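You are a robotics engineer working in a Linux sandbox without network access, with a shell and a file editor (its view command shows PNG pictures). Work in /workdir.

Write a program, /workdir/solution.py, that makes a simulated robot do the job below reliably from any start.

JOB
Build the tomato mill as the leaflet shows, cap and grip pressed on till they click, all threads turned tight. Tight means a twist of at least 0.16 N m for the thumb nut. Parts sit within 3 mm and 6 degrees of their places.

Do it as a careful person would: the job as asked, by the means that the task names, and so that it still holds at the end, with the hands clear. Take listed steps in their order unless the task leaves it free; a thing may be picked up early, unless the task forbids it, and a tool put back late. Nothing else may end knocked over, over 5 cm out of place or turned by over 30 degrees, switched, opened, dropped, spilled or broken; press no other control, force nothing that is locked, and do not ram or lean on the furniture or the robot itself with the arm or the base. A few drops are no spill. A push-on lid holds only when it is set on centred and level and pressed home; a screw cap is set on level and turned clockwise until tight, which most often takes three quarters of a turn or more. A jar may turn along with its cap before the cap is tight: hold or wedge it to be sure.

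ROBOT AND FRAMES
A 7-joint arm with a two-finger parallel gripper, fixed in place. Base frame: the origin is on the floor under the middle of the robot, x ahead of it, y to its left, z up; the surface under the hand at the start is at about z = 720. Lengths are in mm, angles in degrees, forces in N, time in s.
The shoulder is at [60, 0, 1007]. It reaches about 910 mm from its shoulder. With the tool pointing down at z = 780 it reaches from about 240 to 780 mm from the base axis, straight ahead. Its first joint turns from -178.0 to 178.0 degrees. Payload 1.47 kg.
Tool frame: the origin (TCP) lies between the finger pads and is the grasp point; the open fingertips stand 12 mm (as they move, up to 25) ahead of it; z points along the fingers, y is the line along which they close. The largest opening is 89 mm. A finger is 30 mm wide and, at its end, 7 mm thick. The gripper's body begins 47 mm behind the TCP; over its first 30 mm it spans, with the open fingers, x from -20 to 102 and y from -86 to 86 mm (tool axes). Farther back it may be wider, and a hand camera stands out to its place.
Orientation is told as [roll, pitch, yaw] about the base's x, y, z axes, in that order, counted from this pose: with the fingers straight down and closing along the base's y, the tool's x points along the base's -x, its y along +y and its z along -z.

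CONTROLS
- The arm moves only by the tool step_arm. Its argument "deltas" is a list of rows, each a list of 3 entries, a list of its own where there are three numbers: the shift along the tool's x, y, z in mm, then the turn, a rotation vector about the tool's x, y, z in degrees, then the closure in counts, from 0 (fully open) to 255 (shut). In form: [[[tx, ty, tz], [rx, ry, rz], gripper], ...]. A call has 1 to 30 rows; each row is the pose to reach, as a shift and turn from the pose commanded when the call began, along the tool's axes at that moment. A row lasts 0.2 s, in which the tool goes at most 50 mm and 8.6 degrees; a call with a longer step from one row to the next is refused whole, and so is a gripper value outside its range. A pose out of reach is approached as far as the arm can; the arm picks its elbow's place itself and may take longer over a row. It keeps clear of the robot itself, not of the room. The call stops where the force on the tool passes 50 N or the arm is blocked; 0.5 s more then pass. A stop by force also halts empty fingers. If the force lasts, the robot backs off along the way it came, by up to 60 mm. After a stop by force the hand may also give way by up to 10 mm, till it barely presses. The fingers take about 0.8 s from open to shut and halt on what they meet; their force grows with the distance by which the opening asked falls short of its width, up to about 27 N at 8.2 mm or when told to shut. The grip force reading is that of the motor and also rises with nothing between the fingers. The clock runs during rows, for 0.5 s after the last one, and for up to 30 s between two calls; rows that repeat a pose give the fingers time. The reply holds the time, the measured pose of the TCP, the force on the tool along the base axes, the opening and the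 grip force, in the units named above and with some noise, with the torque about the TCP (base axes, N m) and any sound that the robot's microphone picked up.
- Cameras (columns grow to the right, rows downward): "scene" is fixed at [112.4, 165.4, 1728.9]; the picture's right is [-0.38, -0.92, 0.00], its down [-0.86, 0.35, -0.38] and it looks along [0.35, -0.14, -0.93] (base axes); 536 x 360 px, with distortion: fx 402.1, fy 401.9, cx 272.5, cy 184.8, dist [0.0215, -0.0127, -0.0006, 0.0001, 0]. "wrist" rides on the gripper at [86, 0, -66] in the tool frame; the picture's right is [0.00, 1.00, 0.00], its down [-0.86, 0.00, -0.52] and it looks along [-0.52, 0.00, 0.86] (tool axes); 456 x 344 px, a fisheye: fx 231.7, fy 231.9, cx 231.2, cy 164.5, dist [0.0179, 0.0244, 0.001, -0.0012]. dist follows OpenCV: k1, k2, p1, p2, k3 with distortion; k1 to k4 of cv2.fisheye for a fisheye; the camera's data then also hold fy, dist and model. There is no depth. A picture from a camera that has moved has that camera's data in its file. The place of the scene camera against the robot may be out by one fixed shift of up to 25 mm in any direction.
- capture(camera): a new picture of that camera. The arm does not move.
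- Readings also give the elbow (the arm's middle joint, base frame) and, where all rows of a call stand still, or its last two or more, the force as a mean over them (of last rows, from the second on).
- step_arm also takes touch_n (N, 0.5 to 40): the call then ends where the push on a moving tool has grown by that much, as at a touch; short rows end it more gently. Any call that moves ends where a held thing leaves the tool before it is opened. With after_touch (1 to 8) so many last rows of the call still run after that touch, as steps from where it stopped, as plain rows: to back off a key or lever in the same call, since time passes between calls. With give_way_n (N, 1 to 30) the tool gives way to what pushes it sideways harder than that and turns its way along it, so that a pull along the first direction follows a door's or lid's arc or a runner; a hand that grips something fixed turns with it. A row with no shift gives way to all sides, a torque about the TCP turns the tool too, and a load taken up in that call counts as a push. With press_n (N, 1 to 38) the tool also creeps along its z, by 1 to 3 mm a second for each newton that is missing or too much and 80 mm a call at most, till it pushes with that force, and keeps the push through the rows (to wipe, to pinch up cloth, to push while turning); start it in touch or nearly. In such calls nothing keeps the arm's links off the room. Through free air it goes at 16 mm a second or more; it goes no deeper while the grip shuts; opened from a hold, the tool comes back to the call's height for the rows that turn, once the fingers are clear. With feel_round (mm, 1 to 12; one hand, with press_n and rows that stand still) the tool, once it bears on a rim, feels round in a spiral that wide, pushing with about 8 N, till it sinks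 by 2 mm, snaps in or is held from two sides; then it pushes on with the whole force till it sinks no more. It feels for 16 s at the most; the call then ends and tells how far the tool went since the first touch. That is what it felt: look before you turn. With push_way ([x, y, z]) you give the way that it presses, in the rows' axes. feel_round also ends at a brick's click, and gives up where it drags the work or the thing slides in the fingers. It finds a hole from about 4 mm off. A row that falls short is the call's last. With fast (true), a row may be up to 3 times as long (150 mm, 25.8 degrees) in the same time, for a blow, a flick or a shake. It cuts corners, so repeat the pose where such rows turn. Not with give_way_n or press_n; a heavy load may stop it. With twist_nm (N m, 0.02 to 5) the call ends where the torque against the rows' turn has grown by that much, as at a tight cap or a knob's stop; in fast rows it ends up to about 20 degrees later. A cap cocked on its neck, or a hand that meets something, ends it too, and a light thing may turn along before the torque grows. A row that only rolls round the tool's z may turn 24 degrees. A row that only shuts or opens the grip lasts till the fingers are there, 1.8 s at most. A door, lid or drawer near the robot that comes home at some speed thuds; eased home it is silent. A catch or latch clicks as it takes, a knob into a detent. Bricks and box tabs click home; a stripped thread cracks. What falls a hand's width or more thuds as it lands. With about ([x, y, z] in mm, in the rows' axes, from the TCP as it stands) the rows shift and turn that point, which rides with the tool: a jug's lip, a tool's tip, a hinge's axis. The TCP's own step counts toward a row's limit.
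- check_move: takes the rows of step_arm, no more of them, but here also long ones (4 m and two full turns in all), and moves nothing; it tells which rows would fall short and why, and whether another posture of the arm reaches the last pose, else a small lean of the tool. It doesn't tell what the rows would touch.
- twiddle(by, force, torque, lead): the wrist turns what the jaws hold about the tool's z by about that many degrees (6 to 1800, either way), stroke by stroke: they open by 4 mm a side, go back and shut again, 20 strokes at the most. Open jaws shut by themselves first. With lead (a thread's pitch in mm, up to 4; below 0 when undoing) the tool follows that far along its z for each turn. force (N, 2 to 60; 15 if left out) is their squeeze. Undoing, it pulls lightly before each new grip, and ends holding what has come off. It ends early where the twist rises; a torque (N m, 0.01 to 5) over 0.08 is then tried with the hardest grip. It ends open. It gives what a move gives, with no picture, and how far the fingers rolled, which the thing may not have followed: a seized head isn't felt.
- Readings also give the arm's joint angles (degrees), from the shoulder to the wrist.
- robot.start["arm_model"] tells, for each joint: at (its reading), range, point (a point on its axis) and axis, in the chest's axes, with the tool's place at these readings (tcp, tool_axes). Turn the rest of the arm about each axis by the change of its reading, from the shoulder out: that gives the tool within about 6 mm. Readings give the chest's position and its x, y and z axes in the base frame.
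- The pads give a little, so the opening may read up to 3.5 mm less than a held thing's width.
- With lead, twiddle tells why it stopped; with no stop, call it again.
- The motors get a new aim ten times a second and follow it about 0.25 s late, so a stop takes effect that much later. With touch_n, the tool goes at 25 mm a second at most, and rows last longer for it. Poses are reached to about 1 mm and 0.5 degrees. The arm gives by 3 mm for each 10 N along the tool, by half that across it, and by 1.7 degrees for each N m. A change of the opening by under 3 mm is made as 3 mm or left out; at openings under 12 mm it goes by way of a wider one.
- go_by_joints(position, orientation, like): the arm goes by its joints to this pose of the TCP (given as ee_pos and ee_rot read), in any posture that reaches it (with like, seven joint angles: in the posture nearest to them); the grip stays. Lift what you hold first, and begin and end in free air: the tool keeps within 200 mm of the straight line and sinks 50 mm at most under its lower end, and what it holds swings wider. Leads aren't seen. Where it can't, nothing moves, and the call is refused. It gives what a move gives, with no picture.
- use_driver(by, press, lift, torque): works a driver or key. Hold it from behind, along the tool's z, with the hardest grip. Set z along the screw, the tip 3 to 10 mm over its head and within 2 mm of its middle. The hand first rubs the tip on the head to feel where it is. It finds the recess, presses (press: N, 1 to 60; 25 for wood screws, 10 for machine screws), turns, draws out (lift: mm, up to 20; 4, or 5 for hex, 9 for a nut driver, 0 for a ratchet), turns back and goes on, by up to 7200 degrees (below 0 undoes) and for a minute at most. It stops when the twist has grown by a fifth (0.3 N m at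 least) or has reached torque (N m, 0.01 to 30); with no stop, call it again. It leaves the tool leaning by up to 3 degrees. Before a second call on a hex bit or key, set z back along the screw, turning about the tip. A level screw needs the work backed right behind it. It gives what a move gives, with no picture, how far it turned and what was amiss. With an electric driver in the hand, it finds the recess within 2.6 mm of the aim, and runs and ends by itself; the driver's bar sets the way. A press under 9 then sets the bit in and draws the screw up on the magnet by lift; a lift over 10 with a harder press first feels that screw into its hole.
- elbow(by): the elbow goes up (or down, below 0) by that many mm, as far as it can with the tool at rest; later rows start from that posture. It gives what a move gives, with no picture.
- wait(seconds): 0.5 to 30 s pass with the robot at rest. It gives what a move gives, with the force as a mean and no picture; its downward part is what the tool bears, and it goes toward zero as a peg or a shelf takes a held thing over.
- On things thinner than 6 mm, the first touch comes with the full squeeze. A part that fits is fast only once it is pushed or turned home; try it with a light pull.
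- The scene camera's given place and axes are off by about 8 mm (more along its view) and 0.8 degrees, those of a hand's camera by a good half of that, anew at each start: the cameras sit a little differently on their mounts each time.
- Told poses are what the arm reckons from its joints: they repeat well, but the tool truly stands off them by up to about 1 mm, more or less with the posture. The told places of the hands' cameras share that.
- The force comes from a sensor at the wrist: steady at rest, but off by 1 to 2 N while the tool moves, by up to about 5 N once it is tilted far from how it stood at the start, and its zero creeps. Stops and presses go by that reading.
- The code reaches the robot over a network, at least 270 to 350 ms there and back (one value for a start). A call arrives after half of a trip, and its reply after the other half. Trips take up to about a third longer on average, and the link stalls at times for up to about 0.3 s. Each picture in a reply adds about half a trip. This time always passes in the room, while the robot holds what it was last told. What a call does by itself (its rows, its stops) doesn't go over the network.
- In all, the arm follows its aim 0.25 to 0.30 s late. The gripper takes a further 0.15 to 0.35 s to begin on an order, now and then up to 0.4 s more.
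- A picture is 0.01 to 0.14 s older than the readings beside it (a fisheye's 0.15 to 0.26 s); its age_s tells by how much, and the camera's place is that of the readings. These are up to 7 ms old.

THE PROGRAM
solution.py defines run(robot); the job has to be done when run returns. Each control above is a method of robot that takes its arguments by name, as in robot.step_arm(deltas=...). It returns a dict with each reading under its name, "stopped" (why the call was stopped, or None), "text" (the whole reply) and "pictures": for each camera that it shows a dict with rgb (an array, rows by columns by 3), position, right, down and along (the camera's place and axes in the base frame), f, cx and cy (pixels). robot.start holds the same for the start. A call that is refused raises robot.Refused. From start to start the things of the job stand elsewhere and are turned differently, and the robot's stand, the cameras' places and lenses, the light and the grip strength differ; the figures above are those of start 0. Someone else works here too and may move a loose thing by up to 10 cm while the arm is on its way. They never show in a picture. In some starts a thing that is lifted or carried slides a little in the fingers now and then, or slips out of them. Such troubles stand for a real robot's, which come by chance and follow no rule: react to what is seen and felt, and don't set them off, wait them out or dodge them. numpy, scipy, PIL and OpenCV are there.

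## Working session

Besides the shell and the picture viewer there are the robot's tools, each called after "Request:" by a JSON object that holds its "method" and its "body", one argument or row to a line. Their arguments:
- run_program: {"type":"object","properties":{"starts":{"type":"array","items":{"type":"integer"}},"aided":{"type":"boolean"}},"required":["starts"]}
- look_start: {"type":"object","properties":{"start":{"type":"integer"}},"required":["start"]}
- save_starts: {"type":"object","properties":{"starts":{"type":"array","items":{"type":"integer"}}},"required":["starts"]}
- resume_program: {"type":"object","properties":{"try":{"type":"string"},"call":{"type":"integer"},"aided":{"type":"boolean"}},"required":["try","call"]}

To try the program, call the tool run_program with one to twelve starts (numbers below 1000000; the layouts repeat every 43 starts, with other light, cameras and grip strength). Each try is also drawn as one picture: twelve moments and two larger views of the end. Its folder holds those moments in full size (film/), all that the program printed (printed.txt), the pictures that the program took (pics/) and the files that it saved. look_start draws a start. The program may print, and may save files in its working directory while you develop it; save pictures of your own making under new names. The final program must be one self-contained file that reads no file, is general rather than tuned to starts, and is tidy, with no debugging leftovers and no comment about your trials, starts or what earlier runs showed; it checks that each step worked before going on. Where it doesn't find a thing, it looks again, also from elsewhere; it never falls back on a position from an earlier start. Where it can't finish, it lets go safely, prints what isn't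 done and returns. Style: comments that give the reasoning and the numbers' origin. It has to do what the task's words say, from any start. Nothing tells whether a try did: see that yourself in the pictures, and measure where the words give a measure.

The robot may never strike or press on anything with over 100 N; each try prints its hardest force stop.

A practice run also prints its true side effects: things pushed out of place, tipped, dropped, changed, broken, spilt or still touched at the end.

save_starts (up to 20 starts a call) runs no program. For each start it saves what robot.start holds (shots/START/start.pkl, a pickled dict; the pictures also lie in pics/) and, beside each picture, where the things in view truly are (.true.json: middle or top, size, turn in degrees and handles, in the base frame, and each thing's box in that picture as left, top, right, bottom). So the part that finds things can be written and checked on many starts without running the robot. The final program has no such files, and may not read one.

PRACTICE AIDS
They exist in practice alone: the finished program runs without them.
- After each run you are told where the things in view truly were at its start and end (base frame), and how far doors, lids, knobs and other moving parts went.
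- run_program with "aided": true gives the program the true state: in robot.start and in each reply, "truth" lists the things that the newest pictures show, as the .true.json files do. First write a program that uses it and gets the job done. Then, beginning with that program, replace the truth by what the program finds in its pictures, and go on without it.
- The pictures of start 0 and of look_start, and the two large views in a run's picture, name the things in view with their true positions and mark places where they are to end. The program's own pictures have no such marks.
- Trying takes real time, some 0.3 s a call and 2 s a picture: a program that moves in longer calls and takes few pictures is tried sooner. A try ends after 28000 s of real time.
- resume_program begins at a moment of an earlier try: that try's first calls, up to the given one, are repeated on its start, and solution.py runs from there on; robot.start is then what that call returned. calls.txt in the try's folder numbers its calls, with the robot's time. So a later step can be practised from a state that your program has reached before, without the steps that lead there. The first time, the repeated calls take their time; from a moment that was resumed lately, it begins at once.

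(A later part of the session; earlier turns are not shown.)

```bash
cd /workdir/runs; awk '/=== bush/,0' 014_start2/log.txt | grep -v 'go_b\|picture' | cut -c1-330 | head -130
```

```text
do === bush call 291 mark 9 t 694 (25.8s)
  #293 699s step2  p [591.0 -86.8 807.0] F [0.4 0.5 0.6] T [-0.09 0.07 0.00] w 88.8  
locate nut [591.2 -87.0 737.0] tilt 0.0 yaw -15.8 err [0.2 0.0 0.0] true tilt 0 yaw 150 sc [0.69 0.63] (3.9s)
plan lean 0 cost 1.1 tool [0.0 0.0 28.5] open 43 goal [425.9 4.2 882.9] tilt 0 (1.6s)
  #297 711s step1  p [590.6 -86.4 806.9] F [0.2 0.2 0.2] T [-0.04 0.04 0.00] w 42.4  
  #300 715s step1  p [591.4 -86.6 788.4] F [0.3 0.0 0.4] T [0.00 0.06 0.02] w 42.4  
  #301 718s step12 {'touch_n': 5} p [590.9 -86.6 758.5] F [0.1 -0.2 -0.1] T [0.01 0.04 0.00] w 42.4  
  #302 720s step1  p [590.8 -86.6 758.4] F [0.1 -0.1 -0.2] T [0.01 0.03 0.01] w 28.0  
  #303 722s step5  p [591.1 -86.8 803.2] F [0.0 -0.1 -0.4] T [0.01 0.03 0.00] w 28.0  
see_in_hand d [-0.00 -0.09 -0.02] rot [0.0 0.0 -0.0] sc 0.85 nut [425.4 4.4 932.8] tilt 0.2 yaw 115.9 err [0.4 -0.6 -0.2] true tilt 1 yaw 90 (0.5s)
see_mill d [0.23 -0.25 0.39] sc 0.69 stand [463.7 87.7 808.3] tilt 0.2 yaw 66.1 err [-0.3 -0.3 0.3] true tilt 0 yaw -114 (1.5s)
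see_in_hand d [-0.00 -0.00 -0.04] rot [0.0 -0.0 -0.0] sc 0.85 nut [426.2 4.1 932.5] tilt 0.1 yaw -174.0 err [0.2 0.1 0.5] true tilt 1 yaw 160 (0.5s)
see_mill d [-0.12 0.27 -0.20] sc 0.73 stand [463.5 88.0 808.1] tilt 0.2 yaw 66.1 err [-0.5 0.0 0.1] true tilt 0 yaw -114 (1.8s)
  #308 733s step1  p [425.8 4.3 930.5] F [0.0 0.0 -0.3] T [0.00 0.03 0.01] w 28.0  
  #309 736s step14 {'touch_n': 6, 'give_way_n': 1.5} p [426.2 3.6 919.6] F [1.2 -0.2 0.5] T [-0.04 0.10 0.00] w 28.0 STOP stopped in row 8: touch 
   sunk to 8.1
lower nut True left [0.3 -0.4 8.1] (0.0s)
  #310 801s twid {'by': 1440, 'force': 15, 'torque': 0.24, 'lead': 1.25} p [426.9 3.4 916.4] F [-0.1 0.3 -0.1] T [-0.04 0.01 0.00] w 42.0  fingers rolled: 1070.0 | strokes: 7
  #311 864s twid {'by': 1440, 'force': 15, 'torque': 0.24, 'lead': 1.25} p [426.0 3.5 913.2] F [0.1 0.4 -0.2] T [-0.06 0.04 -0.01] w 42.4  fingers rolled: 900.0 | strokes: 6
  #312 910s twid {'by': 1440, 'force': 15, 'torque': 0.24, 'lead': 1.25} p [426.6 3.5 912.2] F [0.5 0.5 -0.4] T [-0.08 0.10 -0.01] w 41.6 STOP the twist at the wrist rose to the torque asked for fingers rolled: 362.0 | strokes: 5
  #313 912s step1  p [426.6 3.5 912.2] F [0.4 0.5 -0.4] T [-0.07 0.09 -0.01] w 37.6  
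  #314 914s step5  p [427.0 3.2 932.0] F [0.2 0.4 -0.5] T [-0.08 0.06 -0.01] w 37.6  
  #315 915s step1  p [426.9 2.7 962.3] F [-0.1 0.5 -0.1] T [-0.09 0.02 -0.01] w 37.6  
  #316 917s step1  p [426.8 2.7 962.0] F [0.1 0.6 0.0] T [-0.11 0.04 -0.02] w 88.8  
see_mill d [-0.02 -0.13 -0.55] sc 0.67 stand [463.5 87.9 807.6] tilt 0.2 yaw 65.7 err [-0.5 -0.1 -0.4] true tilt 0 yaw -114 (2.0s)
inspect True off [0.8 -0.8 -0.4] sc 0.75 nut [426.4 3.5 889.7] tilt 0.0 yaw -174.3 err [0.4 -0.5 -0.3] true tilt 0 yaw -11 (2.6s)
do === nut call 320 mark 10 t 923 (13.3s)
locate nut [517.4 -150.2 736.8] tilt 0.0 yaw 113.8 err [-0.6 -0.2 -0.2] true tilt 0 yaw 138 sc [0.67 0.70] (4.2s)
plan lean 0 cost 1.1 tool [0.0 0.0 28.5] open 43 goal [501.5 171.9 882.1] tilt 0 (1.4s)
  #325 940s step1  p [517.4 -150.3 806.5] F [0.5 0.5 0.0] T [-0.09 0.10 -0.01] w 43.2  
  #328 944s step1  p [517.3 -149.9 788.4] F [0.5 0.3 -0.1] T [-0.05 0.09 0.00] w 43.2  
  #329 947s step12 {'touch_n': 5} p [517.3 -150.0 758.3] F [0.0 0.7 -0.1] T [-0.11 0.03 -0.01] w 43.2  
  #330 949s step1  p [517.3 -150.0 758.5] F [0.0 0.6 0.1] T [-0.10 0.03 -0.02] w 27.6  
  #331 951s step5  p [517.0 -149.6 803.7] F [0.3 0.4 -0.9] T [-0.07 0.08 -0.01] w 27.6  
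see_in_hand d [-0.00 -0.05 0.03] rot [-0.0 -0.0 -0.0] sc 0.88 nut [501.7 172.4 931.8] tilt 0.2 yaw -89.3 err [-0.3 -0.6 -0.2] true tilt 0 yaw -109 (0.5s)
see_mill d [-0.13 -0.86 -0.23] sc 0.62 stand [463.4 87.0 807.3] tilt 0.2 yaw 66.1 err [-0.6 -1.0 -0.7] true tilt 0 yaw -114 (1.6s)
see_in_hand d [-0.00 0.03 0.15] rot [0.0 -0.0 -0.0] sc 0.86 nut [501.2 171.2 931.4] tilt 0.1 yaw -158.8 err [0.2 0.2 -0.6] true tilt 0 yaw -179 (0.5s)
see_mill d [0.08 0.76 0.90] sc 0.72 stand [463.5 87.8 808.2] tilt 0.2 yaw 65.9 err [-0.5 -0.2 0.2] true tilt 0 yaw -114 (2.6s)
  #336 964s step1  p [500.8 171.9 931.0] F [0.0 -0.1 -1.0] T [0.01 0.03 -0.01] w 27.6  
  #337 967s step14 {'touch_n': 6, 'give_way_n': 1.5} p [501.3 172.0 919.5] F [0.2 0.1 -0.1] T [-0.05 0.04 -0.03] w 27.2 STOP stopped in row 10: touch 
   sunk to 8.1
lower nut True left [0.4 0.1 8.1] (0.0s)
  #338 1031s twid {'by': 1440, 'force': 15, 'torque': 0.24, 'lead': 1.25} p [501.1 171.7 916.3] F [-0.2 0.4 -0.6] T [-0.06 0.00 -0.01] w 41.2  fingers rolled: 1050.0 | strokes: 7
  #339 1093s twid {'by': 1440, 'force': 15, 'torque': 0.24, 'lead': 1.25} p [501.1 171.6 912.6] F [0.2 0.2 -0.5] T [-0.03 0.05 0.00] w 41.2  fingers rolled: 900.0 | strokes: 6
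  #340 1138s twid {'by': 1440, 'force': 15, 'torque': 0.24, 'lead': 1.25} p [500.8 171.8 911.7] F [0.3 0.5 -0.2] T [-0.08 0.06 -0.01] w 41.6 STOP the twist at the wrist rose to the torque asked for fingers rolled: 385.0 | strokes: 5
  #341 1139s step1  p [500.8 171.8 911.7] F [0.3 0.5 -0.3] T [-0.08 0.05 -0.02] w 36.4  
  #342 1141s step5  p [500.8 171.9 931.8] F [0.0 0.5 -0.7] T [-0.08 0.02 0.00] w 36.4  
  #343 1142s step1  p [500.5 171.7 962.0] F [0.2 0.1 -0.7] T [-0.03 0.03 -0.01] w 36.4  
  #344 1144s step1  p [500.7 171.7 961.8] F [0.3 0.3 -0.7] T [-0.04 0.06 -0.02] w 88.8  
see_mill d [-0.13 -0.13 -0.30] sc 0.72 stand [463.3 87.6 807.9] tilt 0.2 yaw 66.0 err [-0.7 -0.4 -0.1] true tilt 0 yaw -114 (2.4s)
inspect True off [0.6 0.0 -0.1] sc 0.79 nut [501.4 171.9 889.9] tilt 0.0 yaw -159.0 err [0.4 -0.1 -0.1] true tilt 0 yaw 9 (3.0s)
do === nut call 348 mark 11 t 1150 (14.7s)
  #350 1159s step2  p [366.4 -241.8 832.7] F [0.4 0.4 -0.5] T [-0.07 0.08 -0.01] w 88.8  
locate crank [366.8 -241.2 746.5] tilt 0.0 yaw 72.3 err [-0.2 -0.2 -0.5] true tilt 0 yaw 72 sc [0.56 0.62] (3.4s)
plan lean 0 cost 1.1 tool [0.0 0.0 25.4] open 35 goal [462.5 87.6 895.0] tilt 0 (0.1s)
  #354 1168s step1  p [366.8 -241.8 832.4] F [0.2 0.4 -0.7] T [-0.07 0.03 -0.02] w 34.8  
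  #357 1171s step1  p [358.2 -268.7 785.6] F [0.2 0.6 -0.6] T [-0.09 0.03 0.00] w 34.8  
  #358 1174s step12 {'touch_n': 5} p [358.8 -269.1 755.7] F [0.3 0.6 -0.7] T [-0.10 0.05 -0.01] w 34.8  
  #359 1176s step1  p [358.6 -268.9 755.5] F [0.5 0.7 -0.8] T [-0.11 0.07 -0.01] w 20.0  
  #360 1178s step5  p [358.5 -269.4 801.1] F [0.3 0.6 -1.1] T [-0.11 0.07 -0.01] w 20.0  
  #361 1180s step2  p [358.0 -268.6 879.9] F [0.5 0.2 -1.6] T [-0.05 0.09 -0.01] w 20.0  
see_in_hand d [0.03 -0.05 -0.52] rot [-0.2 -0.3 -0.0] sc 0.75 crank [433.6 90.0 964.1] tilt 0.2 yaw 175.2 err [0.6 -0.0 1.1] true tilt 0 yaw 175 (0.7s)
see_mill d [-0.12 0.44 0.24] sc 0.75 stand [463.2 88.1 808.2] tilt 0.2 yaw 66.0 err [-0.8 0.1 0.2] true tilt 0 yaw -114 (1.2s)
see_in_hand d [-0.09 0.09 0.16] rot [-0.2 0.7 -0.0] sc 0.84 crank [450.7 61.7 963.3] tilt 0.8 yaw -114.5 err [-0.3 -0.3 0.3] true tilt 0 yaw -114 (0.7s)
see_mill d [-0.08 -0.12 -0.18] sc 0.79 stand [463.1 88.0 808.0] tilt 0.2 yaw 65.9 err [-0.9 -0.0 0.0] true tilt 0 yaw -114 (2.2s)
see_guide sc 0.68 paddle [462.8 88.2 856.3] tilt 0.2 yaw -115.2 err [-0.2 0.2 0.3] true tilt 0 yaw -115 (0.1s)
  #366 1194s step1  p [462.5 88.1 948.9] F [0.3 0.4 -1.2] T [-0.06 0.05 0.00] w 20.0  
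  #367 1199s step21 {'touch_n': 6, 'give_way_n': 1.5} p [463.4 88.6 921.1] F [0.0 0.5 -0.1] T [-0.09 0.07 -0.01] w 20.0 STOP stopped in row 21: touch 
   sunk to 1.4
lower crank True left [0.5 0.4 1.4] (0.0s)
  #368 1200s step1  p [463.6 88.6 921.1] F [0.2 0.5 -0.8] T [-0.09 0.05 -0.01] w 29.6  
  #369 1202s step5  p [463.4 88.4 941.4] F [0.4 0.6 -0.6] T [-0.09 0.07 -0.01] w 29.6  
  #370 1203s step1  p [463.9 88.6 971.6] F [0.5 0.8 -0.4] T [-0.13 0.08 -0.02] w 29.6  
  #371 1205s step1  p [464.1 88.7 971.5] F [0.3 1.0 -0.6] T [-0.16 0.06 -0.01] w 88.8  
see_mill d [0.28 -0.04 -0.46] sc 0.77 stand [463.4 87.9 807.5] tilt 0.2 yaw 65.9 err [-0.6 -0.1 -0.5] true tilt 0 yaw -114 (2.2s)
inspect True off [-0.5 0.3 -0.1] sc 0.60 crank [450.8 62.0 911.2] tilt 0.0 yaw -114.0 err [-0.2 1.0 0.2] true tilt 4 yaw -115 (2.7s)
do === crank call 375 mark 12 t 1211 (12.8s)
  #377 1217s step1  p [449.1 -99.8 803.8] F [0.3 0.8 -0.3] T [-0.13 0.06 0.00] w 88.8  
  #379 1219s step2  p [450.1 -100.2 880.0] F [0.3 0.4 -0.3] T [-0.07 0.06 -0.01] w 88.8  
  #381 1224s step2  p [449.9 -99.5 804.3] F [0.3 0.4 -0.6] T [-0.06 0.04 -0.01] w 88.8  
locate cap [449.5 -99.9 737.8] tilt 0.0 yaw 131.3 err [0.5 0.1 -0.2] true tilt 0 yaw -115 sc [0.71 0.77] (4.5s)
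plan lean 0 cost 1.6 tool [0.0 0.0 28.1] open 34 goal [463.2 88.2 908.6] tilt 0 (1.8s)
  #383 1231s step1  p [449.3 -99.7 803.6] F [0.4 0.7 -0.3] T [-0.12 0.08 -0.01] w 34.0  
  #386 1236s step1  p [449.2 -100.0 788.0] F [0.1 0.6 -0.5] T [-0.10 0.03 -0.01] w 34.0  
  #387 1239s step13 {'touch_n': 5} p [449.7 -100.1 758.0] F [0.3 1.0 -0.3] T [-0.15 0.05 -0.01] w 34.0  
  #388 1240s step1  p [449.7 -100.1 758.1] F [0.1 0.8 -0.3] T [-0.12 0.03 0.00] w 18.8  
  #389 1242s step5  p [449.2 -100.0 803.7] F [0.3 1.1 -0.5] T [-0.17 0.06 -0.01] w 18.8  
  #390 1245s step4  p [448.7 -100.3 960.0] F [0.7 0.7 -0.5] T [-0.11 0.12 0.00] w 18.8  
see_in_hand d [-0.00 -0.05 0.12] rot [-0.0 -0.0 0.0] sc 0.79 cap [462.9 88.9 955.0] tilt 0.1 yaw -104.3 err [-0.1 -0.1 -0.0] true tilt 0 yaw -18 (0.4s)
see_mill d [-0.23 0.03 0.08] sc 0.76 stand [463.1 88.0 807.6] tilt 0.2 yaw 66.0 err [-0.9 -0.0 -0.4] true tilt 0 yaw -114 (1.9s)
see_in_hand d [-0.00 0.03 -0.02] rot [0.0 -0.0 -0.0] sc 0.79 cap [462.9 88.2 955.0] tilt 0.0 yaw -173.9 err [-0.1 0.2 -0.0] true tilt 0 yaw -87 (0.5s)
see_mill d [0.05 0.00 0.09] sc 0.72 stand [463.2 88.0 807.7] tilt 0.2 yaw 66.0 err [-0.8 -0.0 -0.3] true tilt 0 yaw -114 (2.3s)
see_guide sc 0.63 paddle [463.0 87.9 856.1] tilt 0.3 yaw -115.7 err [0.0 -0.1 0.1] true tilt 0 yaw -115 (0.1s)
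  #395 1258s step1  p [464.0 87.4 952.5] F [0.1 0.8 -0.3] T [-0.13 0.03 -0.02] w 18.8  
  #396 1261s step12 {'touch_n': 6, 'give_way_n': 1.5} p [464.5 87.9 939.3] F [0.2 0.8 0.4] T [-0.15 0.12 -0.01] w 18.8 STOP stopped in row 12: touch 
   sunk to 2.3
lower cap True left [0.9 0.1 2.3] (0.0s)
  #397 1267s step25 {'press_n': 32} p [467.6 89.4 934.5] F [-9.1 -1.2 33.1] T [-0.18 0.35 -0.03] w 18.8  heard: snap
  #398 1269s step1  p [467.1 89.0 934.3] F [0.6 0.6 -0.3] T [-0.10 0.11 -0.02] w 28.0  
  #399 1271s step5  p [464.5 88.1 934.2] F [0.6 0.9 -0.6] T [-0.14 0.10 -0.02] w 28.0  
  #400 1272s step1  p [464.3 87.9 964.5] F [0.5 0.7 -0.5] T [-0.09 0.09 -0.02] w 28.0  
  #401 1274s step1  p [464.5 88.0 964.5] F [0.5 0.9 -0.5] T [-0.14 0.09 -0.02] w 88.8  
see_mill d [-0.01 0.03 -0.14] sc 0.78 stand [463.2 88.0 807.6] tilt 0.2 yaw 65.8 err [-0.8 -0.0 -0.4] true tilt 0 yaw -114 (2.4s)
inspect True off [-0.5 0.2 0.7] sc 0.68 cap [462.8 88.1 917.3] tilt 0.0 yaw -174.2 err [-0.2 0.1 -0.7] true tilt 0 yaw -89 (2.9s)
  #406 1284s step1  p [463.4 87.5 982.6] F [0.3 1.0 0.0] T [-0.14 0.05 -0.03] w 88.8  
see_mill d [0.24 0.04 0.06] sc 0.72 stand [463.4 88.0 807.6] tilt 0.2 yaw 65.9 err [-0.6 0.0 -0.4] true tilt 0 yaw -114 (2.1s)
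inspect True off [-0.7 0.3 0.7] sc 0.68 cap [462.9 88.2 917.4] tilt 0.0 yaw -174.1 err [-0.1 0.2 -0.6] true tilt 0 yaw -89 (2.6s)
  #411 1294s step1  p [463.5 88.5 982.4] F [0.3 0.8 -0.6] T [-0.12 0.05 -0.02] w 88.8  
see_mill d [0.15 -0.00 -0.13] sc 0.79 stand [463.5 88.0 807.5] tilt 0.2 yaw 65.9 err [-0.5 0.0 -0.5] true tilt 0 yaw -114 (2.4s)
inspect True off [-0.6 0.3 0.8] sc 0.67 cap [463.0 88.2 917.3] tilt 0.0 yaw -174.1 err [0.0 0.2 -0.7] true tilt 0 yaw -89 (2.9s)
  #416 1303s step1  p [463.8 88.2 982.6] F [0.3 0.8 -0.2] T [-0.12 0.06 -0.03] w 88.8  
see_mill d [-0.24 0.08 -0.06] sc 0.74 stand [463.3 88.1 807.5] tilt 0.2 yaw 65.9 err [-0.7 0.1 -0.5] true tilt 0 yaw -114 (2.2s)
inspect True off [-0.5 0.3 0.7] sc 0.68 cap [462.9 88.3 917.2] tilt 0.0 yaw -174.1 err [-0.1 0.3 -0.8] true tilt 0 yaw -89 (2.7s)
  #421 1312s step1  p [463.7 88.4 982.7] F [0.5 0.9 -0.5] T [-0.13 0.09 -0.03] w 88.8  
see_mill d [0.03 -0.10 0.13] sc 0.80 stand [463.3 88.0 807.6] tilt 0.2 yaw 65.9 err [-0.7 0.0 -0.4] true tilt 0 yaw -114 (2.3s)
inspect True off [-0.5 0.4 0.7] sc 0.68 cap [462.9 88.3 917.4] tilt 0.0 yaw -174.1 err [-0.1 0.3 -0.6] true tilt 0 yaw -89 (2.8s)
  #426 1322s step1  p [463.8 88.1 982.4] F [0.4 0.8 -0.6] T [-0.12 0.07 -0.02] w 88.8  
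see_mill d [0.02 -0.04 -0.02] sc 0.74 stand [463.3 88.0 807.6] tilt 0.2 yaw 65.8 err [-0.7 -0.0 -0.4] true tilt 0 yaw -114 (2.3s)
inspect True off [-0.6 0.3 0.6] sc 0.69 cap [462.8 88.2 917.2] tilt 0.0 yaw -174.2 err [-0.2 0.2 -0.8] true tilt 0 yaw -89 (2.8s)
  #431 1331s step1  p [463.6 88.4 982.5] F [0.6 0.9 -0.7] T [-0.14 0.10 -0.02] w 88.8  
see_mill d [-0.03 -0.25 0.21] sc 0.78 stand [463.3 87.7 807.8] tilt 0.2 yaw 65.8 err [-0.7 -0.3 -0.2] true tilt 0 yaw -114 (2.3s)
inspect True off [-0.4 0.3 1.0] sc 0.66 cap [463.0 87.9 917.8] tilt 0.0 yaw -174.2 err [-0.0 -0.1 -0.2] true tilt 0 yaw -89 (2.8s)
  #436 1340s step1  p [463.3 87.9 982.6] F [1.1 0.7 -0.4] T [-0.12 0.17 -0.01] w 88.8  
see_mill d [-0.25 0.14 -0.09] sc 0.78 stand [463.1 87.9 807.7] tilt 0.2 yaw 65.9 err [-0.9 -0.1 -0.3] true tilt 0 yaw -114 (2.2s)
inspect True off [-0.6 0.3 0.7] sc 0.69 cap [462.5 88.1 917.4] tilt 0.0 yaw -174.1 err [-0.5 0.1 -0.6] true tilt 0 yaw -89 (2.7s)
TROUBLE the cap does not go home
Traceback (most recent call last):
  File "solution.py", line 1587, in run
    else: _run(Spy(robot))
          ~~~~^^^^^^^^^^^^
```

View /workdir/runs/014_start2/film.png

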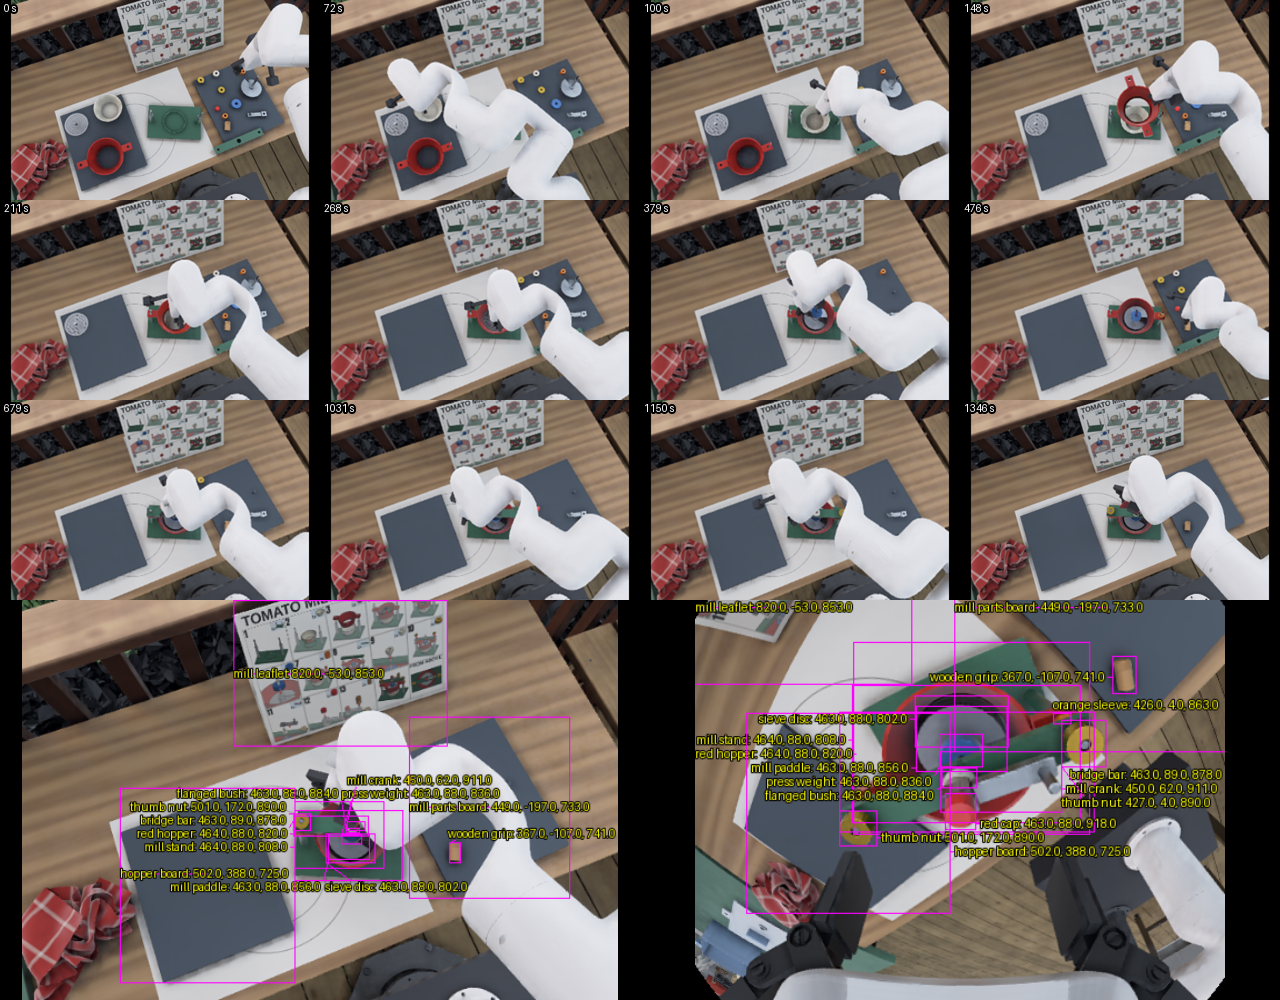

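```bash
cd /workdir/runs; ls 014_start3; sed -n '395,402p' 014_start2/calls.txt | cut -c1-600; awk '/=== crank/,0' 014_start3/log.txt | grep -v 'go_b\|picture' | cut -c1-250 | head -36 | tail -22; grep -v '^  #' 014_start3/log.txt | grep 'sunk\|TROUBLE\|inspect\|lower' | cut -c1-150 | head -50
```

```text
calls.txt
dump.pkl
film
film.png
log.txt
pics
printed.txt
solution.py
395 1257.5 s step_arm
396 1260.9 s step_arm
397 1266.8 s step_arm
398 1269.1 s step_arm
399 1271.0 s step_arm
400 1272.1 s step_arm
401 1273.8 s step_arm
402 1276.1 s go_by_joints
  #403 1258s step1  p [546.2 41.3 952.8] F [-0.6 -0.2 -0.2] T [0.03 -0.14 0.01] w 18.9  
  #404 1261s step12 {'touch_n': 6, 'give_way_n': 1.5} p [546.7 42.1 939.2] F [-1.4 0.0 0.9] T [0.03 -0.16 0.00] w 18.9 STOP stopped in row 12: touch 
   sunk to 1.8
lower cap True left [0.4 0.3 1.8] (0.0s)
  #405 1267s step25 {'press_n': 32} p [548.8 43.4 934.1] F [-11.6 0.2 31.7] T [0.11 0.17 0.02] w 18.2  heard: snap
  #406 1270s step1  p [548.7 43.6 934.2] F [-0.8 -0.3 0.0] T [0.04 -0.18 0.02] w 27.5  
  #407 1271s step4  p [546.5 42.5 933.8] F [-0.8 -0.1 0.0] T [0.02 -0.17 0.02] w 27.5  
  #408 1272s step1  p [547.0 42.1 963.1] F [-1.1 -0.3 0.0] T [0.05 -0.21 0.01] w 27.5  
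  #409 1274s step1  p [547.2 42.2 963.3] F [-0.9 -0.2 0.0] T [0.05 -0.18 0.01] w 88.3  
see_mill d [0.09 -0.14 -0.23] sc 0.75 stand [544.8 42.1 807.5] tilt 0.1 yaw 84.5 err [-0.2 -0.9 -0.5] true tilt 0 yaw 85 (2.1s)
inspect True off [-0.8 0.6 0.6] sc 0.70 cap [545.6 42.3 917.7] tilt 0.0 yaw -170.5 err [-0.4 -0.7 -0.3] true tilt 0 yaw 154 (2.6s)
  #414 1284s step1  p [546.1 41.7 983.2] F [-0.8 -0.2 -0.1] T [0.04 -0.17 0.00] w 88.3  
see_mill d [0.01 -0.00 0.03] sc 0.73 stand [544.8 42.1 807.5] tilt 0.1 yaw 84.5 err [-0.2 -0.9 -0.5] true tilt 0 yaw 85 (2.3s)
inspect True off [-0.8 0.6 0.6] sc 0.70 cap [545.6 42.3 917.7] tilt 0.0 yaw -170.5 err [-0.4 -0.7 -0.3] true tilt 0 yaw 154 (2.7s)
  #419 1294s step1  p [546.2 41.8 983.3] F [-0.9 -0.1 0.0] T [0.03 -0.18 0.00] w 88.3  
see_mill d [0.06 -0.05 0.02] sc 0.75 stand [544.8 42.1 807.5] tilt 0.1 yaw 84.5 err [-0.2 -0.9 -0.5] true tilt 0 yaw 85 (2.1s)
inspect True off [-0.8 0.6 0.7] sc 0.68 cap [545.6 42.3 917.8] tilt 0.0 yaw -170.5 err [-0.4 -0.7 -0.2] true tilt 0 yaw 154 (2.5s)
  #424 1303s step1  p [546.2 41.2 983.2] F [-0.8 -0.2 -0.2] T [0.03 -0.16 0.01] w 88.3  
see_mill d [-0.04 -0.01 0.02] sc 0.75 stand [544.8 42.1 807.6] tilt 0.1 yaw 84.5 err [-0.2 -0.9 -0.4] true tilt 0 yaw 85 (2.3s)
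inspect True off [-0.8 0.7 0.5] sc 0.69 cap [545.6 42.3 917.6] tilt 0.0 yaw -170.5 err [-0.4 -0.7 -0.4] true tilt 0 yaw 154 (2.8s)
  #429 1312s step1  p [546.2 41.3 983.2] F [-0.9 -0.3 0.0] T [0.05 -0.19 0.01] w 88.3  
see_mill d [0.00 0.03 0.02] sc 0.75 stand [544.8 42.1 807.6] tilt 0.1 yaw 84.5 err [-0.2 -0.9 -0.4] true tilt 0 yaw 85 (2.1s)
TROUBLE a move was stopped (the held thing left the tool; the commanded pose is now the measured one)
inspect False off [1.6 0.2 12.1] sc 0.04 bowl [546.4 42.0 769.5] tilt 1.3 yaw -142.6 err [-167.6 -112.0 24.5] true tilt 0 yaw 97 (2.2s)
   sunk to 1.2
lower bowl True left [0.3 -0.4 1.2] (0.0s)
inspect True off [-0.9 -0.5 -0.1] sc 0.52 bowl [543.9 41.9 757.1] tilt 0.0 yaw -140.5 err [0.9 -0.1 0.1] true tilt 0 yaw 131 (0.8s)
   sunk to -0.9
lower hopper True left [0.0 -0.0 -0.9] (0.0s)
inspect True off [-0.1 0.1 -0.1] sc 0.73 hopper [544.9 42.3 820.2] tilt 0.0 yaw -95.6 err [-0.1 -0.7 0.2] true tilt 0 yaw -95 (1.1s)
   sunk to 0.4
lower sieve True left [0.1 -0.1 0.4] (0.0s)
inspect True off [1.3 -0.4 -0.1] sc 0.52 sieve [546.2 41.8 801.4] tilt 0.0 yaw 174.4 err [0.2 -0.2 -0.6] true tilt 0 yaw 94 (1.6s)
   sunk to 1.7
lower paddle True left [0.5 -0.2 1.7] (0.0s)
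inspect True off [0.2 -0.1 1.7] sc 0.67 paddle [546.4 42.5 857.0] tilt 0.0 yaw -96.6 err [0.4 -0.5 1.0] true tilt 0 yaw -96 (1.3s)
   sunk to -0.8
lower weight True left [0.0 -0.6 -0.8] (0.0s)
inspect True off [0.1 -0.5 -1.0] sc 0.71 weight [546.2 41.9 835.5] tilt 0.0 yaw -170.5 err [0.2 -0.1 -0.5] true tilt 0 yaw -86 (2.0s)
   sunk to 0.4
lower sleeve True left [0.3 0.2 0.4] (0.0s)
inspect True off [0.7 -0.1 -0.3] sc 0.66 sleeve [536.9 -49.2 862.3] tilt 0.0 yaw 174.4 err [-0.1 -0.2 -0.7] true tilt 0 yaw -138 (2.0s)
   sunk to 0.2
lower sleeve True left [0.5 0.1 0.2] (0.0s)
inspect True off [0.2 0.7 -0.4] sc 0.64 sleeve [553.8 134.6 862.1] tilt 0.0 yaw -170.6 err [-0.2 0.6 -0.9] true tilt 0 yaw -51 (2.1s)
   sunk to 0.4
lower bar True left [0.5 -0.2 0.4] (0.0s)
inspect True off [0.6 0.4 0.1] sc 0.70 bar [545.1 42.8 877.3] tilt 0.0 yaw -95.7 err [-0.9 -0.2 -0.7] true tilt 0 yaw 84 (1.7s)
   sunk to 8.9
   sunk to -1.3
lower bush True left [-2.4 2.2 -1.3] (0.1s)
inspect True off [-0.8 0.5 -0.6] sc 0.78 bush [545.6 42.8 883.2] tilt 0.0 yaw -170.4 err [-0.4 -0.2 -0.8] true tilt 0 yaw 150 (2.2s)
   sunk to 8.0
lower nut True left [0.0 -0.3 8.0] (0.0s)
inspect True off [-0.1 -0.3 -0.2] sc 0.73 nut [536.1 -49.4 889.7] tilt 0.0 yaw 174.6 err [0.1 -0.4 -0.3] true tilt 0 yaw 34 (2.4s)
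   sunk to 8.4
lower nut True left [-0.1 0.1 8.4] (0.0s)
inspect True off [0.3 0.3 -0.2] sc 0.79 nut [553.9 133.9 890.1] tilt 0.0 yaw -170.6 err [-0.1 -0.1 0.1] true tilt 0 yaw 27 (2.5s)
   sunk to 1.0
lower crank True left [0.4 -0.2 1.0] (0.0s)
inspect True off [-0.7 1.1 -1.4] sc 0.53 crank [542.9 14.8 910.5] tilt 0.0 yaw -95.3 err [-0.1 1.8 -0.5] true tilt 4 yaw -96 (2.8s)
   sunk to 1.8
lower cap True left [0.4 0.3 1.8] (0.0s)
inspect True off [-0.8 0.6 0.6] sc 0.70 cap [545.6 42.3 917.7] tilt 0.0 yaw -170.5 err [-0.4 -0.7 -0.3] true tilt 0 yaw 154 (2.6s)
inspect True off [-0.8 0.6 0.6] sc 0.70 cap [545.6 42.3 917.7] tilt 0.0 yaw -170.5 err [-0.4 -0.7 -0.3] true tilt 0 yaw 154 (2.7s)
inspect True off [-0.8 0.6 0.7] sc 0.68 cap [545.6 42.3 917.8] tilt 0.0 yaw -170.5 err [-0.4 -0.7 -0.2] true tilt 0 yaw 154 (2.5s)
inspect True off [-0.8 0.7 0.5] sc 0.69 cap [545.6 42.3 917.6] tilt 0.0 yaw -170.5 err [-0.4 -0.7 -0.4] true tilt 0 yaw 154 (2.8s)
inspect True off [-0.8 0.6 0.5] sc 0.70 cap [545.6 42.3 917.7] tilt 0.0 yaw -170.5 err [-0.4 -0.7 -0.3] true tilt 0 yaw 154 (2.6s)
inspect True off [-0.8 0.6 0.8] sc 0.70 cap [545.6 42.3 917.9] tilt 0.0 yaw -170.5 err [-0.4 -0.7 -0.1] true tilt 0 yaw 154 (2.7s)
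inspect True off [-0.8 0.5 0.6] sc 0.69 cap [545.6 42.2 917.8] tilt 0.0 yaw -170.4 err [-0.4 -0.8 -0.2] true tilt 0 yaw 154 (2.6s)
inspect True off [-0.9 0.5 0.7] sc 0.69 cap [545.5 42.3 917.8] tilt 0.0 yaw -170.5 err [-0.5 -0.7 -0.2] true tilt 0 yaw 154 (2.7s)
TROUBLE the cap does not go home
```

```bash
cd /workdir/runs; for s in 0 1; do grep -v '^  #' 014_start$s/log.txt | grep 'sunk\|TROUBLE\|inspect\|lower\|plan' | cut -c1-150 | head -30; done; awk '/=== bowl/,/=== hopper/' 014_start2/log.txt | grep -v 'picture' | cut -c1-250 | sed -n '12,45p'
```

```text
plan lean 0 cost 0.7 tool [0.0 56.3 54.1] open 25 goal [476.2 1.1 731.9] tilt 0 (0.6s)
   sunk to 1.4
lower bowl True left [0.3 -0.1 1.4] (0.0s)
inspect True off [0.2 -0.1 0.7] sc 0.49 bowl [476.5 0.8 758.5] tilt 0.0 yaw -132.9 err [1.5 0.8 1.5] true tilt 0 yaw -143 (0.9s)
plan lean 0 cost 0.7 tool [0.0 68.6 58.7] open 25 goal [476.3 0.9 788.0] tilt 0 (0.1s)
   sunk to 0.8
lower hopper True left [-0.4 -0.4 0.8] (0.0s)
inspect True off [-0.2 -0.5 0.2] sc 0.65 hopper [475.8 0.5 820.5] tilt 0.0 yaw -87.9 err [-0.2 0.5 0.5] true tilt 0 yaw -88 (1.1s)
plan lean 0 cost 0.8 tool [0.0 0.0 30.4] open 27 goal [475.8 0.5 790.7] tilt 0 (1.0s)
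   sunk to 2.0
lower sieve True left [0.2 -0.1 2.0] (0.0s)
inspect True off [-0.4 -0.6 0.2] sc 0.44 sieve [475.5 -0.1 802.5] tilt 0.0 yaw -177.9 err [-0.5 -0.1 0.5] true tilt 0 yaw -119 (1.1s)
plan lean 0 cost 0.4 tool [0.0 0.0 96.1] open 25 goal [475.5 -0.1 794.3] tilt 0 (0.1s)
   sunk to 1.9
lower paddle True left [-0.2 -0.0 1.9] (0.0s)
inspect True off [-0.1 0.1 1.9] sc 0.61 paddle [475.7 -1.1 857.9] tilt 0.0 yaw 92.0 err [0.7 -0.1 1.9] true tilt 0 yaw 92 (1.3s)
plan lean -30 cost 4.1 tool [-0.8 0.0 31.3] open 55 goal [475.7 -1.1 829.6] tilt 0 (3.0s)
   sunk to -0.3
lower weight True left [0.7 -0.1 -0.3] (0.0s)
inspect True off [0.7 -0.2 -1.0] sc 0.68 weight [476.2 -1.3 837.3] tilt 0.0 yaw -177.9 err [0.2 0.7 1.3] true tilt 0 yaw 129 (1.9s)
plan lean 0 cost 0.8 tool [0.0 0.0 26.7] open 35 goal [479.3 -91.1 853.7] tilt 0 (1.6s)
TROUBLE the sleeve sits badly in the hand
plan lean 0 cost 0.8 tool [0.0 0.0 26.7] open 35 goal [479.1 -91.1 853.1] tilt 0 (1.2s)
TROUBLE the sleeve sits badly in the hand
plan lean 0 cost 0.8 tool [0.0 0.0 26.7] open 35 goal [479.2 -91.2 852.9] tilt 0 (1.2s)
TROUBLE the sleeve sits badly in the hand
plan lean 0 cost 0.8 tool [0.0 0.0 26.7] open 35 goal [479.1 -90.9 852.9] tilt 0 (1.2s)
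TROUBLE the sleeve sits badly in the hand
plan lean 0 cost 0.8 tool [0.0 0.0 26.7] open 35 goal [479.1 -91.1 853.0] tilt 0 (1.1s)
TROUBLE the sleeve sits badly in the hand
plan lean 0 cost 0.7 tool [0.0 56.3 54.1] open 25 goal [484.9 123.1 732.1] tilt 0 (0.6s)
   sunk to 0.2
lower bowl True left [0.0 0.3 0.2] (0.0s)
inspect True off [0.1 0.8 0.4] sc 0.46 bowl [485.4 123.9 758.3] tilt 0.0 yaw 171.2 err [1.4 -0.1 1.3] true tilt 0 yaw 160 (0.8s)
plan lean 0 cost 0.7 tool [0.0 68.6 58.7] open 25 goal [485.3 123.0 788.1] tilt 0 (0.1s)
   sunk to 0.1
lower hopper True left [-0.2 0.3 0.1] (0.0s)
inspect True off [0.6 0.2 -0.2] sc 0.70 hopper [485.8 123.3 820.3] tilt 0.0 yaw -158.6 err [0.8 0.3 0.3] true tilt 0 yaw 21 (1.0s)
plan lean -30 cost 3.4 tool [-4.4 0.0 33.3] open 27 goal [485.8 123.3 790.5] tilt 0 (3.2s)
TROUBLE no clear way
TROUBLE no clear way
plan lean 0 cost 0.8 tool [0.0 0.0 30.4] open 27 goal [485.8 123.3 790.5] tilt 0 (1.1s)
   sunk to 0.9
lower sieve True left [0.5 -0.0 0.9] (0.0s)
inspect True off [0.1 -0.4 -0.4] sc 0.44 sieve [485.9 122.8 802.1] tilt 0.0 yaw 171.1 err [-0.1 -0.2 0.1] true tilt 0 yaw -47 (1.2s)
plan lean 0 cost 0.4 tool [0.0 0.0 96.1] open 25 goal [485.9 122.8 793.8] tilt 0 (0.1s)
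   sunk to 2.6
lower paddle True left [0.2 0.0 2.6] (0.0s)
inspect True off [-0.6 0.0 1.4] sc 0.64 paddle [486.4 123.0 856.9] tilt 0.0 yaw -159.2 err [0.4 0.0 0.9] true tilt 0 yaw -159 (1.3s)
plan lean -30 cost 4.1 tool [-0.8 0.0 31.3] open 55 goal [486.4 123.0 828.6] tilt 0 (2.9s)
   sunk to 0.0
lower weight True left [-0.2 0.3 0.0] (0.0s)
inspect True off [0.1 0.8 -0.6] sc 0.71 weight [486.4 123.8 836.4] tilt 0.0 yaw -173.8 err [0.4 -0.2 0.4] true tilt 0 yaw -39 (1.9s)
plan lean 0 cost 0.8 tool [0.0 0.0 26.7] open 35 goal [399.3 89.7 853.8] tilt 0 (1.4s)
TROUBLE the sleeve sits badly in the hand
plan lean 0 cost 0.8 tool [0.0 0.0 26.7] open 35 goal [399.4 89.8 853.5] tilt 0 (1.2s)
TROUBLE the sleeve sits badly in the hand
plan lean 0 cost 0.8 tool [0.0 0.0 26.7] open 35 goal [399.5 89.5 853.5] tilt 0 (1.2s)
TROUBLE the sleeve sits badly in the hand
plan lean 0 cost 0.8 tool [0.0 0.0 26.7] open 35 goal [399.6 89.9 853.9] tilt 0 (1.1s)
  #60 140s step1  p [495.5 388.2 788.7] F [0.7 0.2 0.6] T [-0.04 0.14 0.06] w 4.8  
  #61 142s step5  p [495.5 387.7 834.6] F [0.6 0.5 -2.2] T [-0.08 -0.08 0.03] w 4.8  
  #62 146s step3  p [495.2 387.3 919.8] F [0.6 0.8 -1.9] T [-0.13 -0.09 0.05] w 4.8  
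  #63 148s go_b  p [459.2 18.6 978.8] F [0.9 0.5 -2.0] T [-0.25 0.16 0.03] w 4.8  
see_in_hand d [-0.18 0.64 1.95] rot [-1.0 -0.6 0.2] sc 0.79 hopper [463.1 86.8 950.3] tilt 1.8 yaw 176.4 err [0.1 -0.2 -0.7] true tilt 1 yaw 176 (1.6s)
see_mill d [0.55 -1.05 -0.39] sc 0.67 stand [464.3 86.7 807.2] tilt 0.2 yaw 66.0 err [0.3 -1.3 -0.8] true tilt 0 yaw -114 (0.3s)
  #65 153s go_b  p [527.7 58.4 934.1] F [0.1 0.1 -1.3] T [-0.12 -0.12 0.05] w 4.8  
see_in_hand d [-0.02 0.13 0.02] rot [-0.2 0.1 -0.0] sc 0.77 hopper [464.9 86.8 907.2] tilt 0.3 yaw -114.2 err [-0.1 -0.2 -0.8] true tilt 1 yaw -115 (1.6s)
see_mill d [-0.02 0.69 -0.36] sc 0.70 stand [464.3 87.4 806.9] tilt 0.2 yaw 66.1 err [0.3 -0.6 -1.1] true tilt 0 yaw -114 (0.5s)
  #67 157s step1  p [527.3 59.2 910.5] F [0.5 0.3 -2.0] T [-0.14 -0.07 0.03] w 4.8  
  #68 160s step30 {'touch_n': 6, 'give_way_n': 1.5} p [528.2 59.6 892.5] F [1.6 0.5 -0.1] T [-0.05 0.00 0.10] w 4.8 STOP stopped in row 14: touch 
   sunk to 47.0
  #69 165s step2 {'press_n': 8, 'feel_round': 3} p [529.0 59.8 887.5] F [1.1 0.1 -0.7] T [-0.12 -0.16 0.15] w 4.8 STOP stopped in row 2: it sank and bears again, or is held from two sides; the commanded pose is now the measured one the tool went sinc
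  #70 166s step29 {'touch_n': 6, 'give_way_n': 1.5} p [529.1 59.7 887.5] F [1.1 0.2 -0.9] T [-0.16 -0.09 0.15] w 4.8 STOP stopped in row 4: touch 
   sunk to 42.0
  #71 174s step2 {'press_n': 8, 'feel_round': 3} p [526.8 60.9 878.7] F [1.3 -0.1 -1.0] T [-0.15 -0.23 0.10] w 4.8 STOP stopped in row 2: it sank and bears again, or is held from two sides; the commanded pose is now the measured one the tool went sin
  #72 175s step23 {'touch_n': 6, 'give_way_n': 1.5} p [526.8 60.9 878.7] F [0.5 0.3 -0.8] T [-0.19 -0.22 0.12] w 4.8 STOP stopped in row 4: touch 
   sunk to 33.2
  #73 180s step22 {'touch_n': 12} p [527.2 61.0 932.8] F [0.3 0.5 -2.5] T [-0.15 -0.10 0.04] w 4.8  
lower hopper False left [-0.1 1.7 87.3] (0.0s)
  #74 183s go_b  p [458.9 18.5 979.4] F [0.6 0.8 -2.0] T [-0.29 0.13 0.03] w 4.8  
see_in_hand d [0.20 -0.19 0.19] rot [0.2 0.8 -0.3] sc 0.78 hopper [463.6 87.4 952.3] tilt 0.6 yaw 176.2 err [-1.4 0.4 -0.7] true tilt 1 yaw 175 (1.5s)
see_mill d [-2.57 0.12 0.14] sc 0.67 stand [461.7 87.5 807.0] tilt 0.2 yaw 65.9 err [-2.3 -0.5 -1.0] true tilt 0 yaw -114 (0.3s)
  #76 188s go_b  p [525.2 60.2 933.8] F [0.4 0.3 -1.7] T [-0.12 -0.09 0.02] w 4.8  
see_in_hand d [0.02 0.08 0.04] rot [-0.0 0.0 -0.0] sc 0.77 hopper [462.2 88.5 906.6] tilt 0.4 yaw -114.2 err [-0.8 0.5 -0.4] true tilt 1 yaw -115 (1.5s)
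see_mill d [0.74 0.78 -0.19] sc 0.67 stand [462.5 88.3 806.8] tilt 0.2 yaw 66.1 err [-1.5 0.3 -1.2] true tilt 0 yaw -114 (0.5s)
  #78 192s step1  p [526.1 60.9 911.5] F [0.6 0.5 -1.6] T [-0.18 -0.07 0.04] w 4.8  
  #79 198s step30 {'touch_n': 6, 'give_way_n': 1.5} p [526.1 60.2 863.5] F [1.0 0.4 -2.1] T [-0.15 -0.08 0.08] w 4.8  
  #80 202s step13 {'touch_n': 6, 'give_way_n': 1.5} p [526.3 60.4 845.0] F [0.2 1.5 2.7] T [0.18 0.02 0.06] w 4.8  
   sunk to -0.9
lower hopper True left [0.7 0.0 -0.9] (0.0s)
  #81 204s step1  p [526.5 60.9 845.0] F [0.3 0.0 0.5] T [-0.03 0.03 0.02] w 14.0  
  #82 206s step5  p [531.2 58.3 862.3] F [0.8 0.4 0.4] T [-0.08 0.11 0.04] w 14.0  
  #83 207s step1  p [540.2 54.8 890.2] F [-0.2 0.3 0.6] T [-0.05 -0.02 0.01] w 14.0  
```

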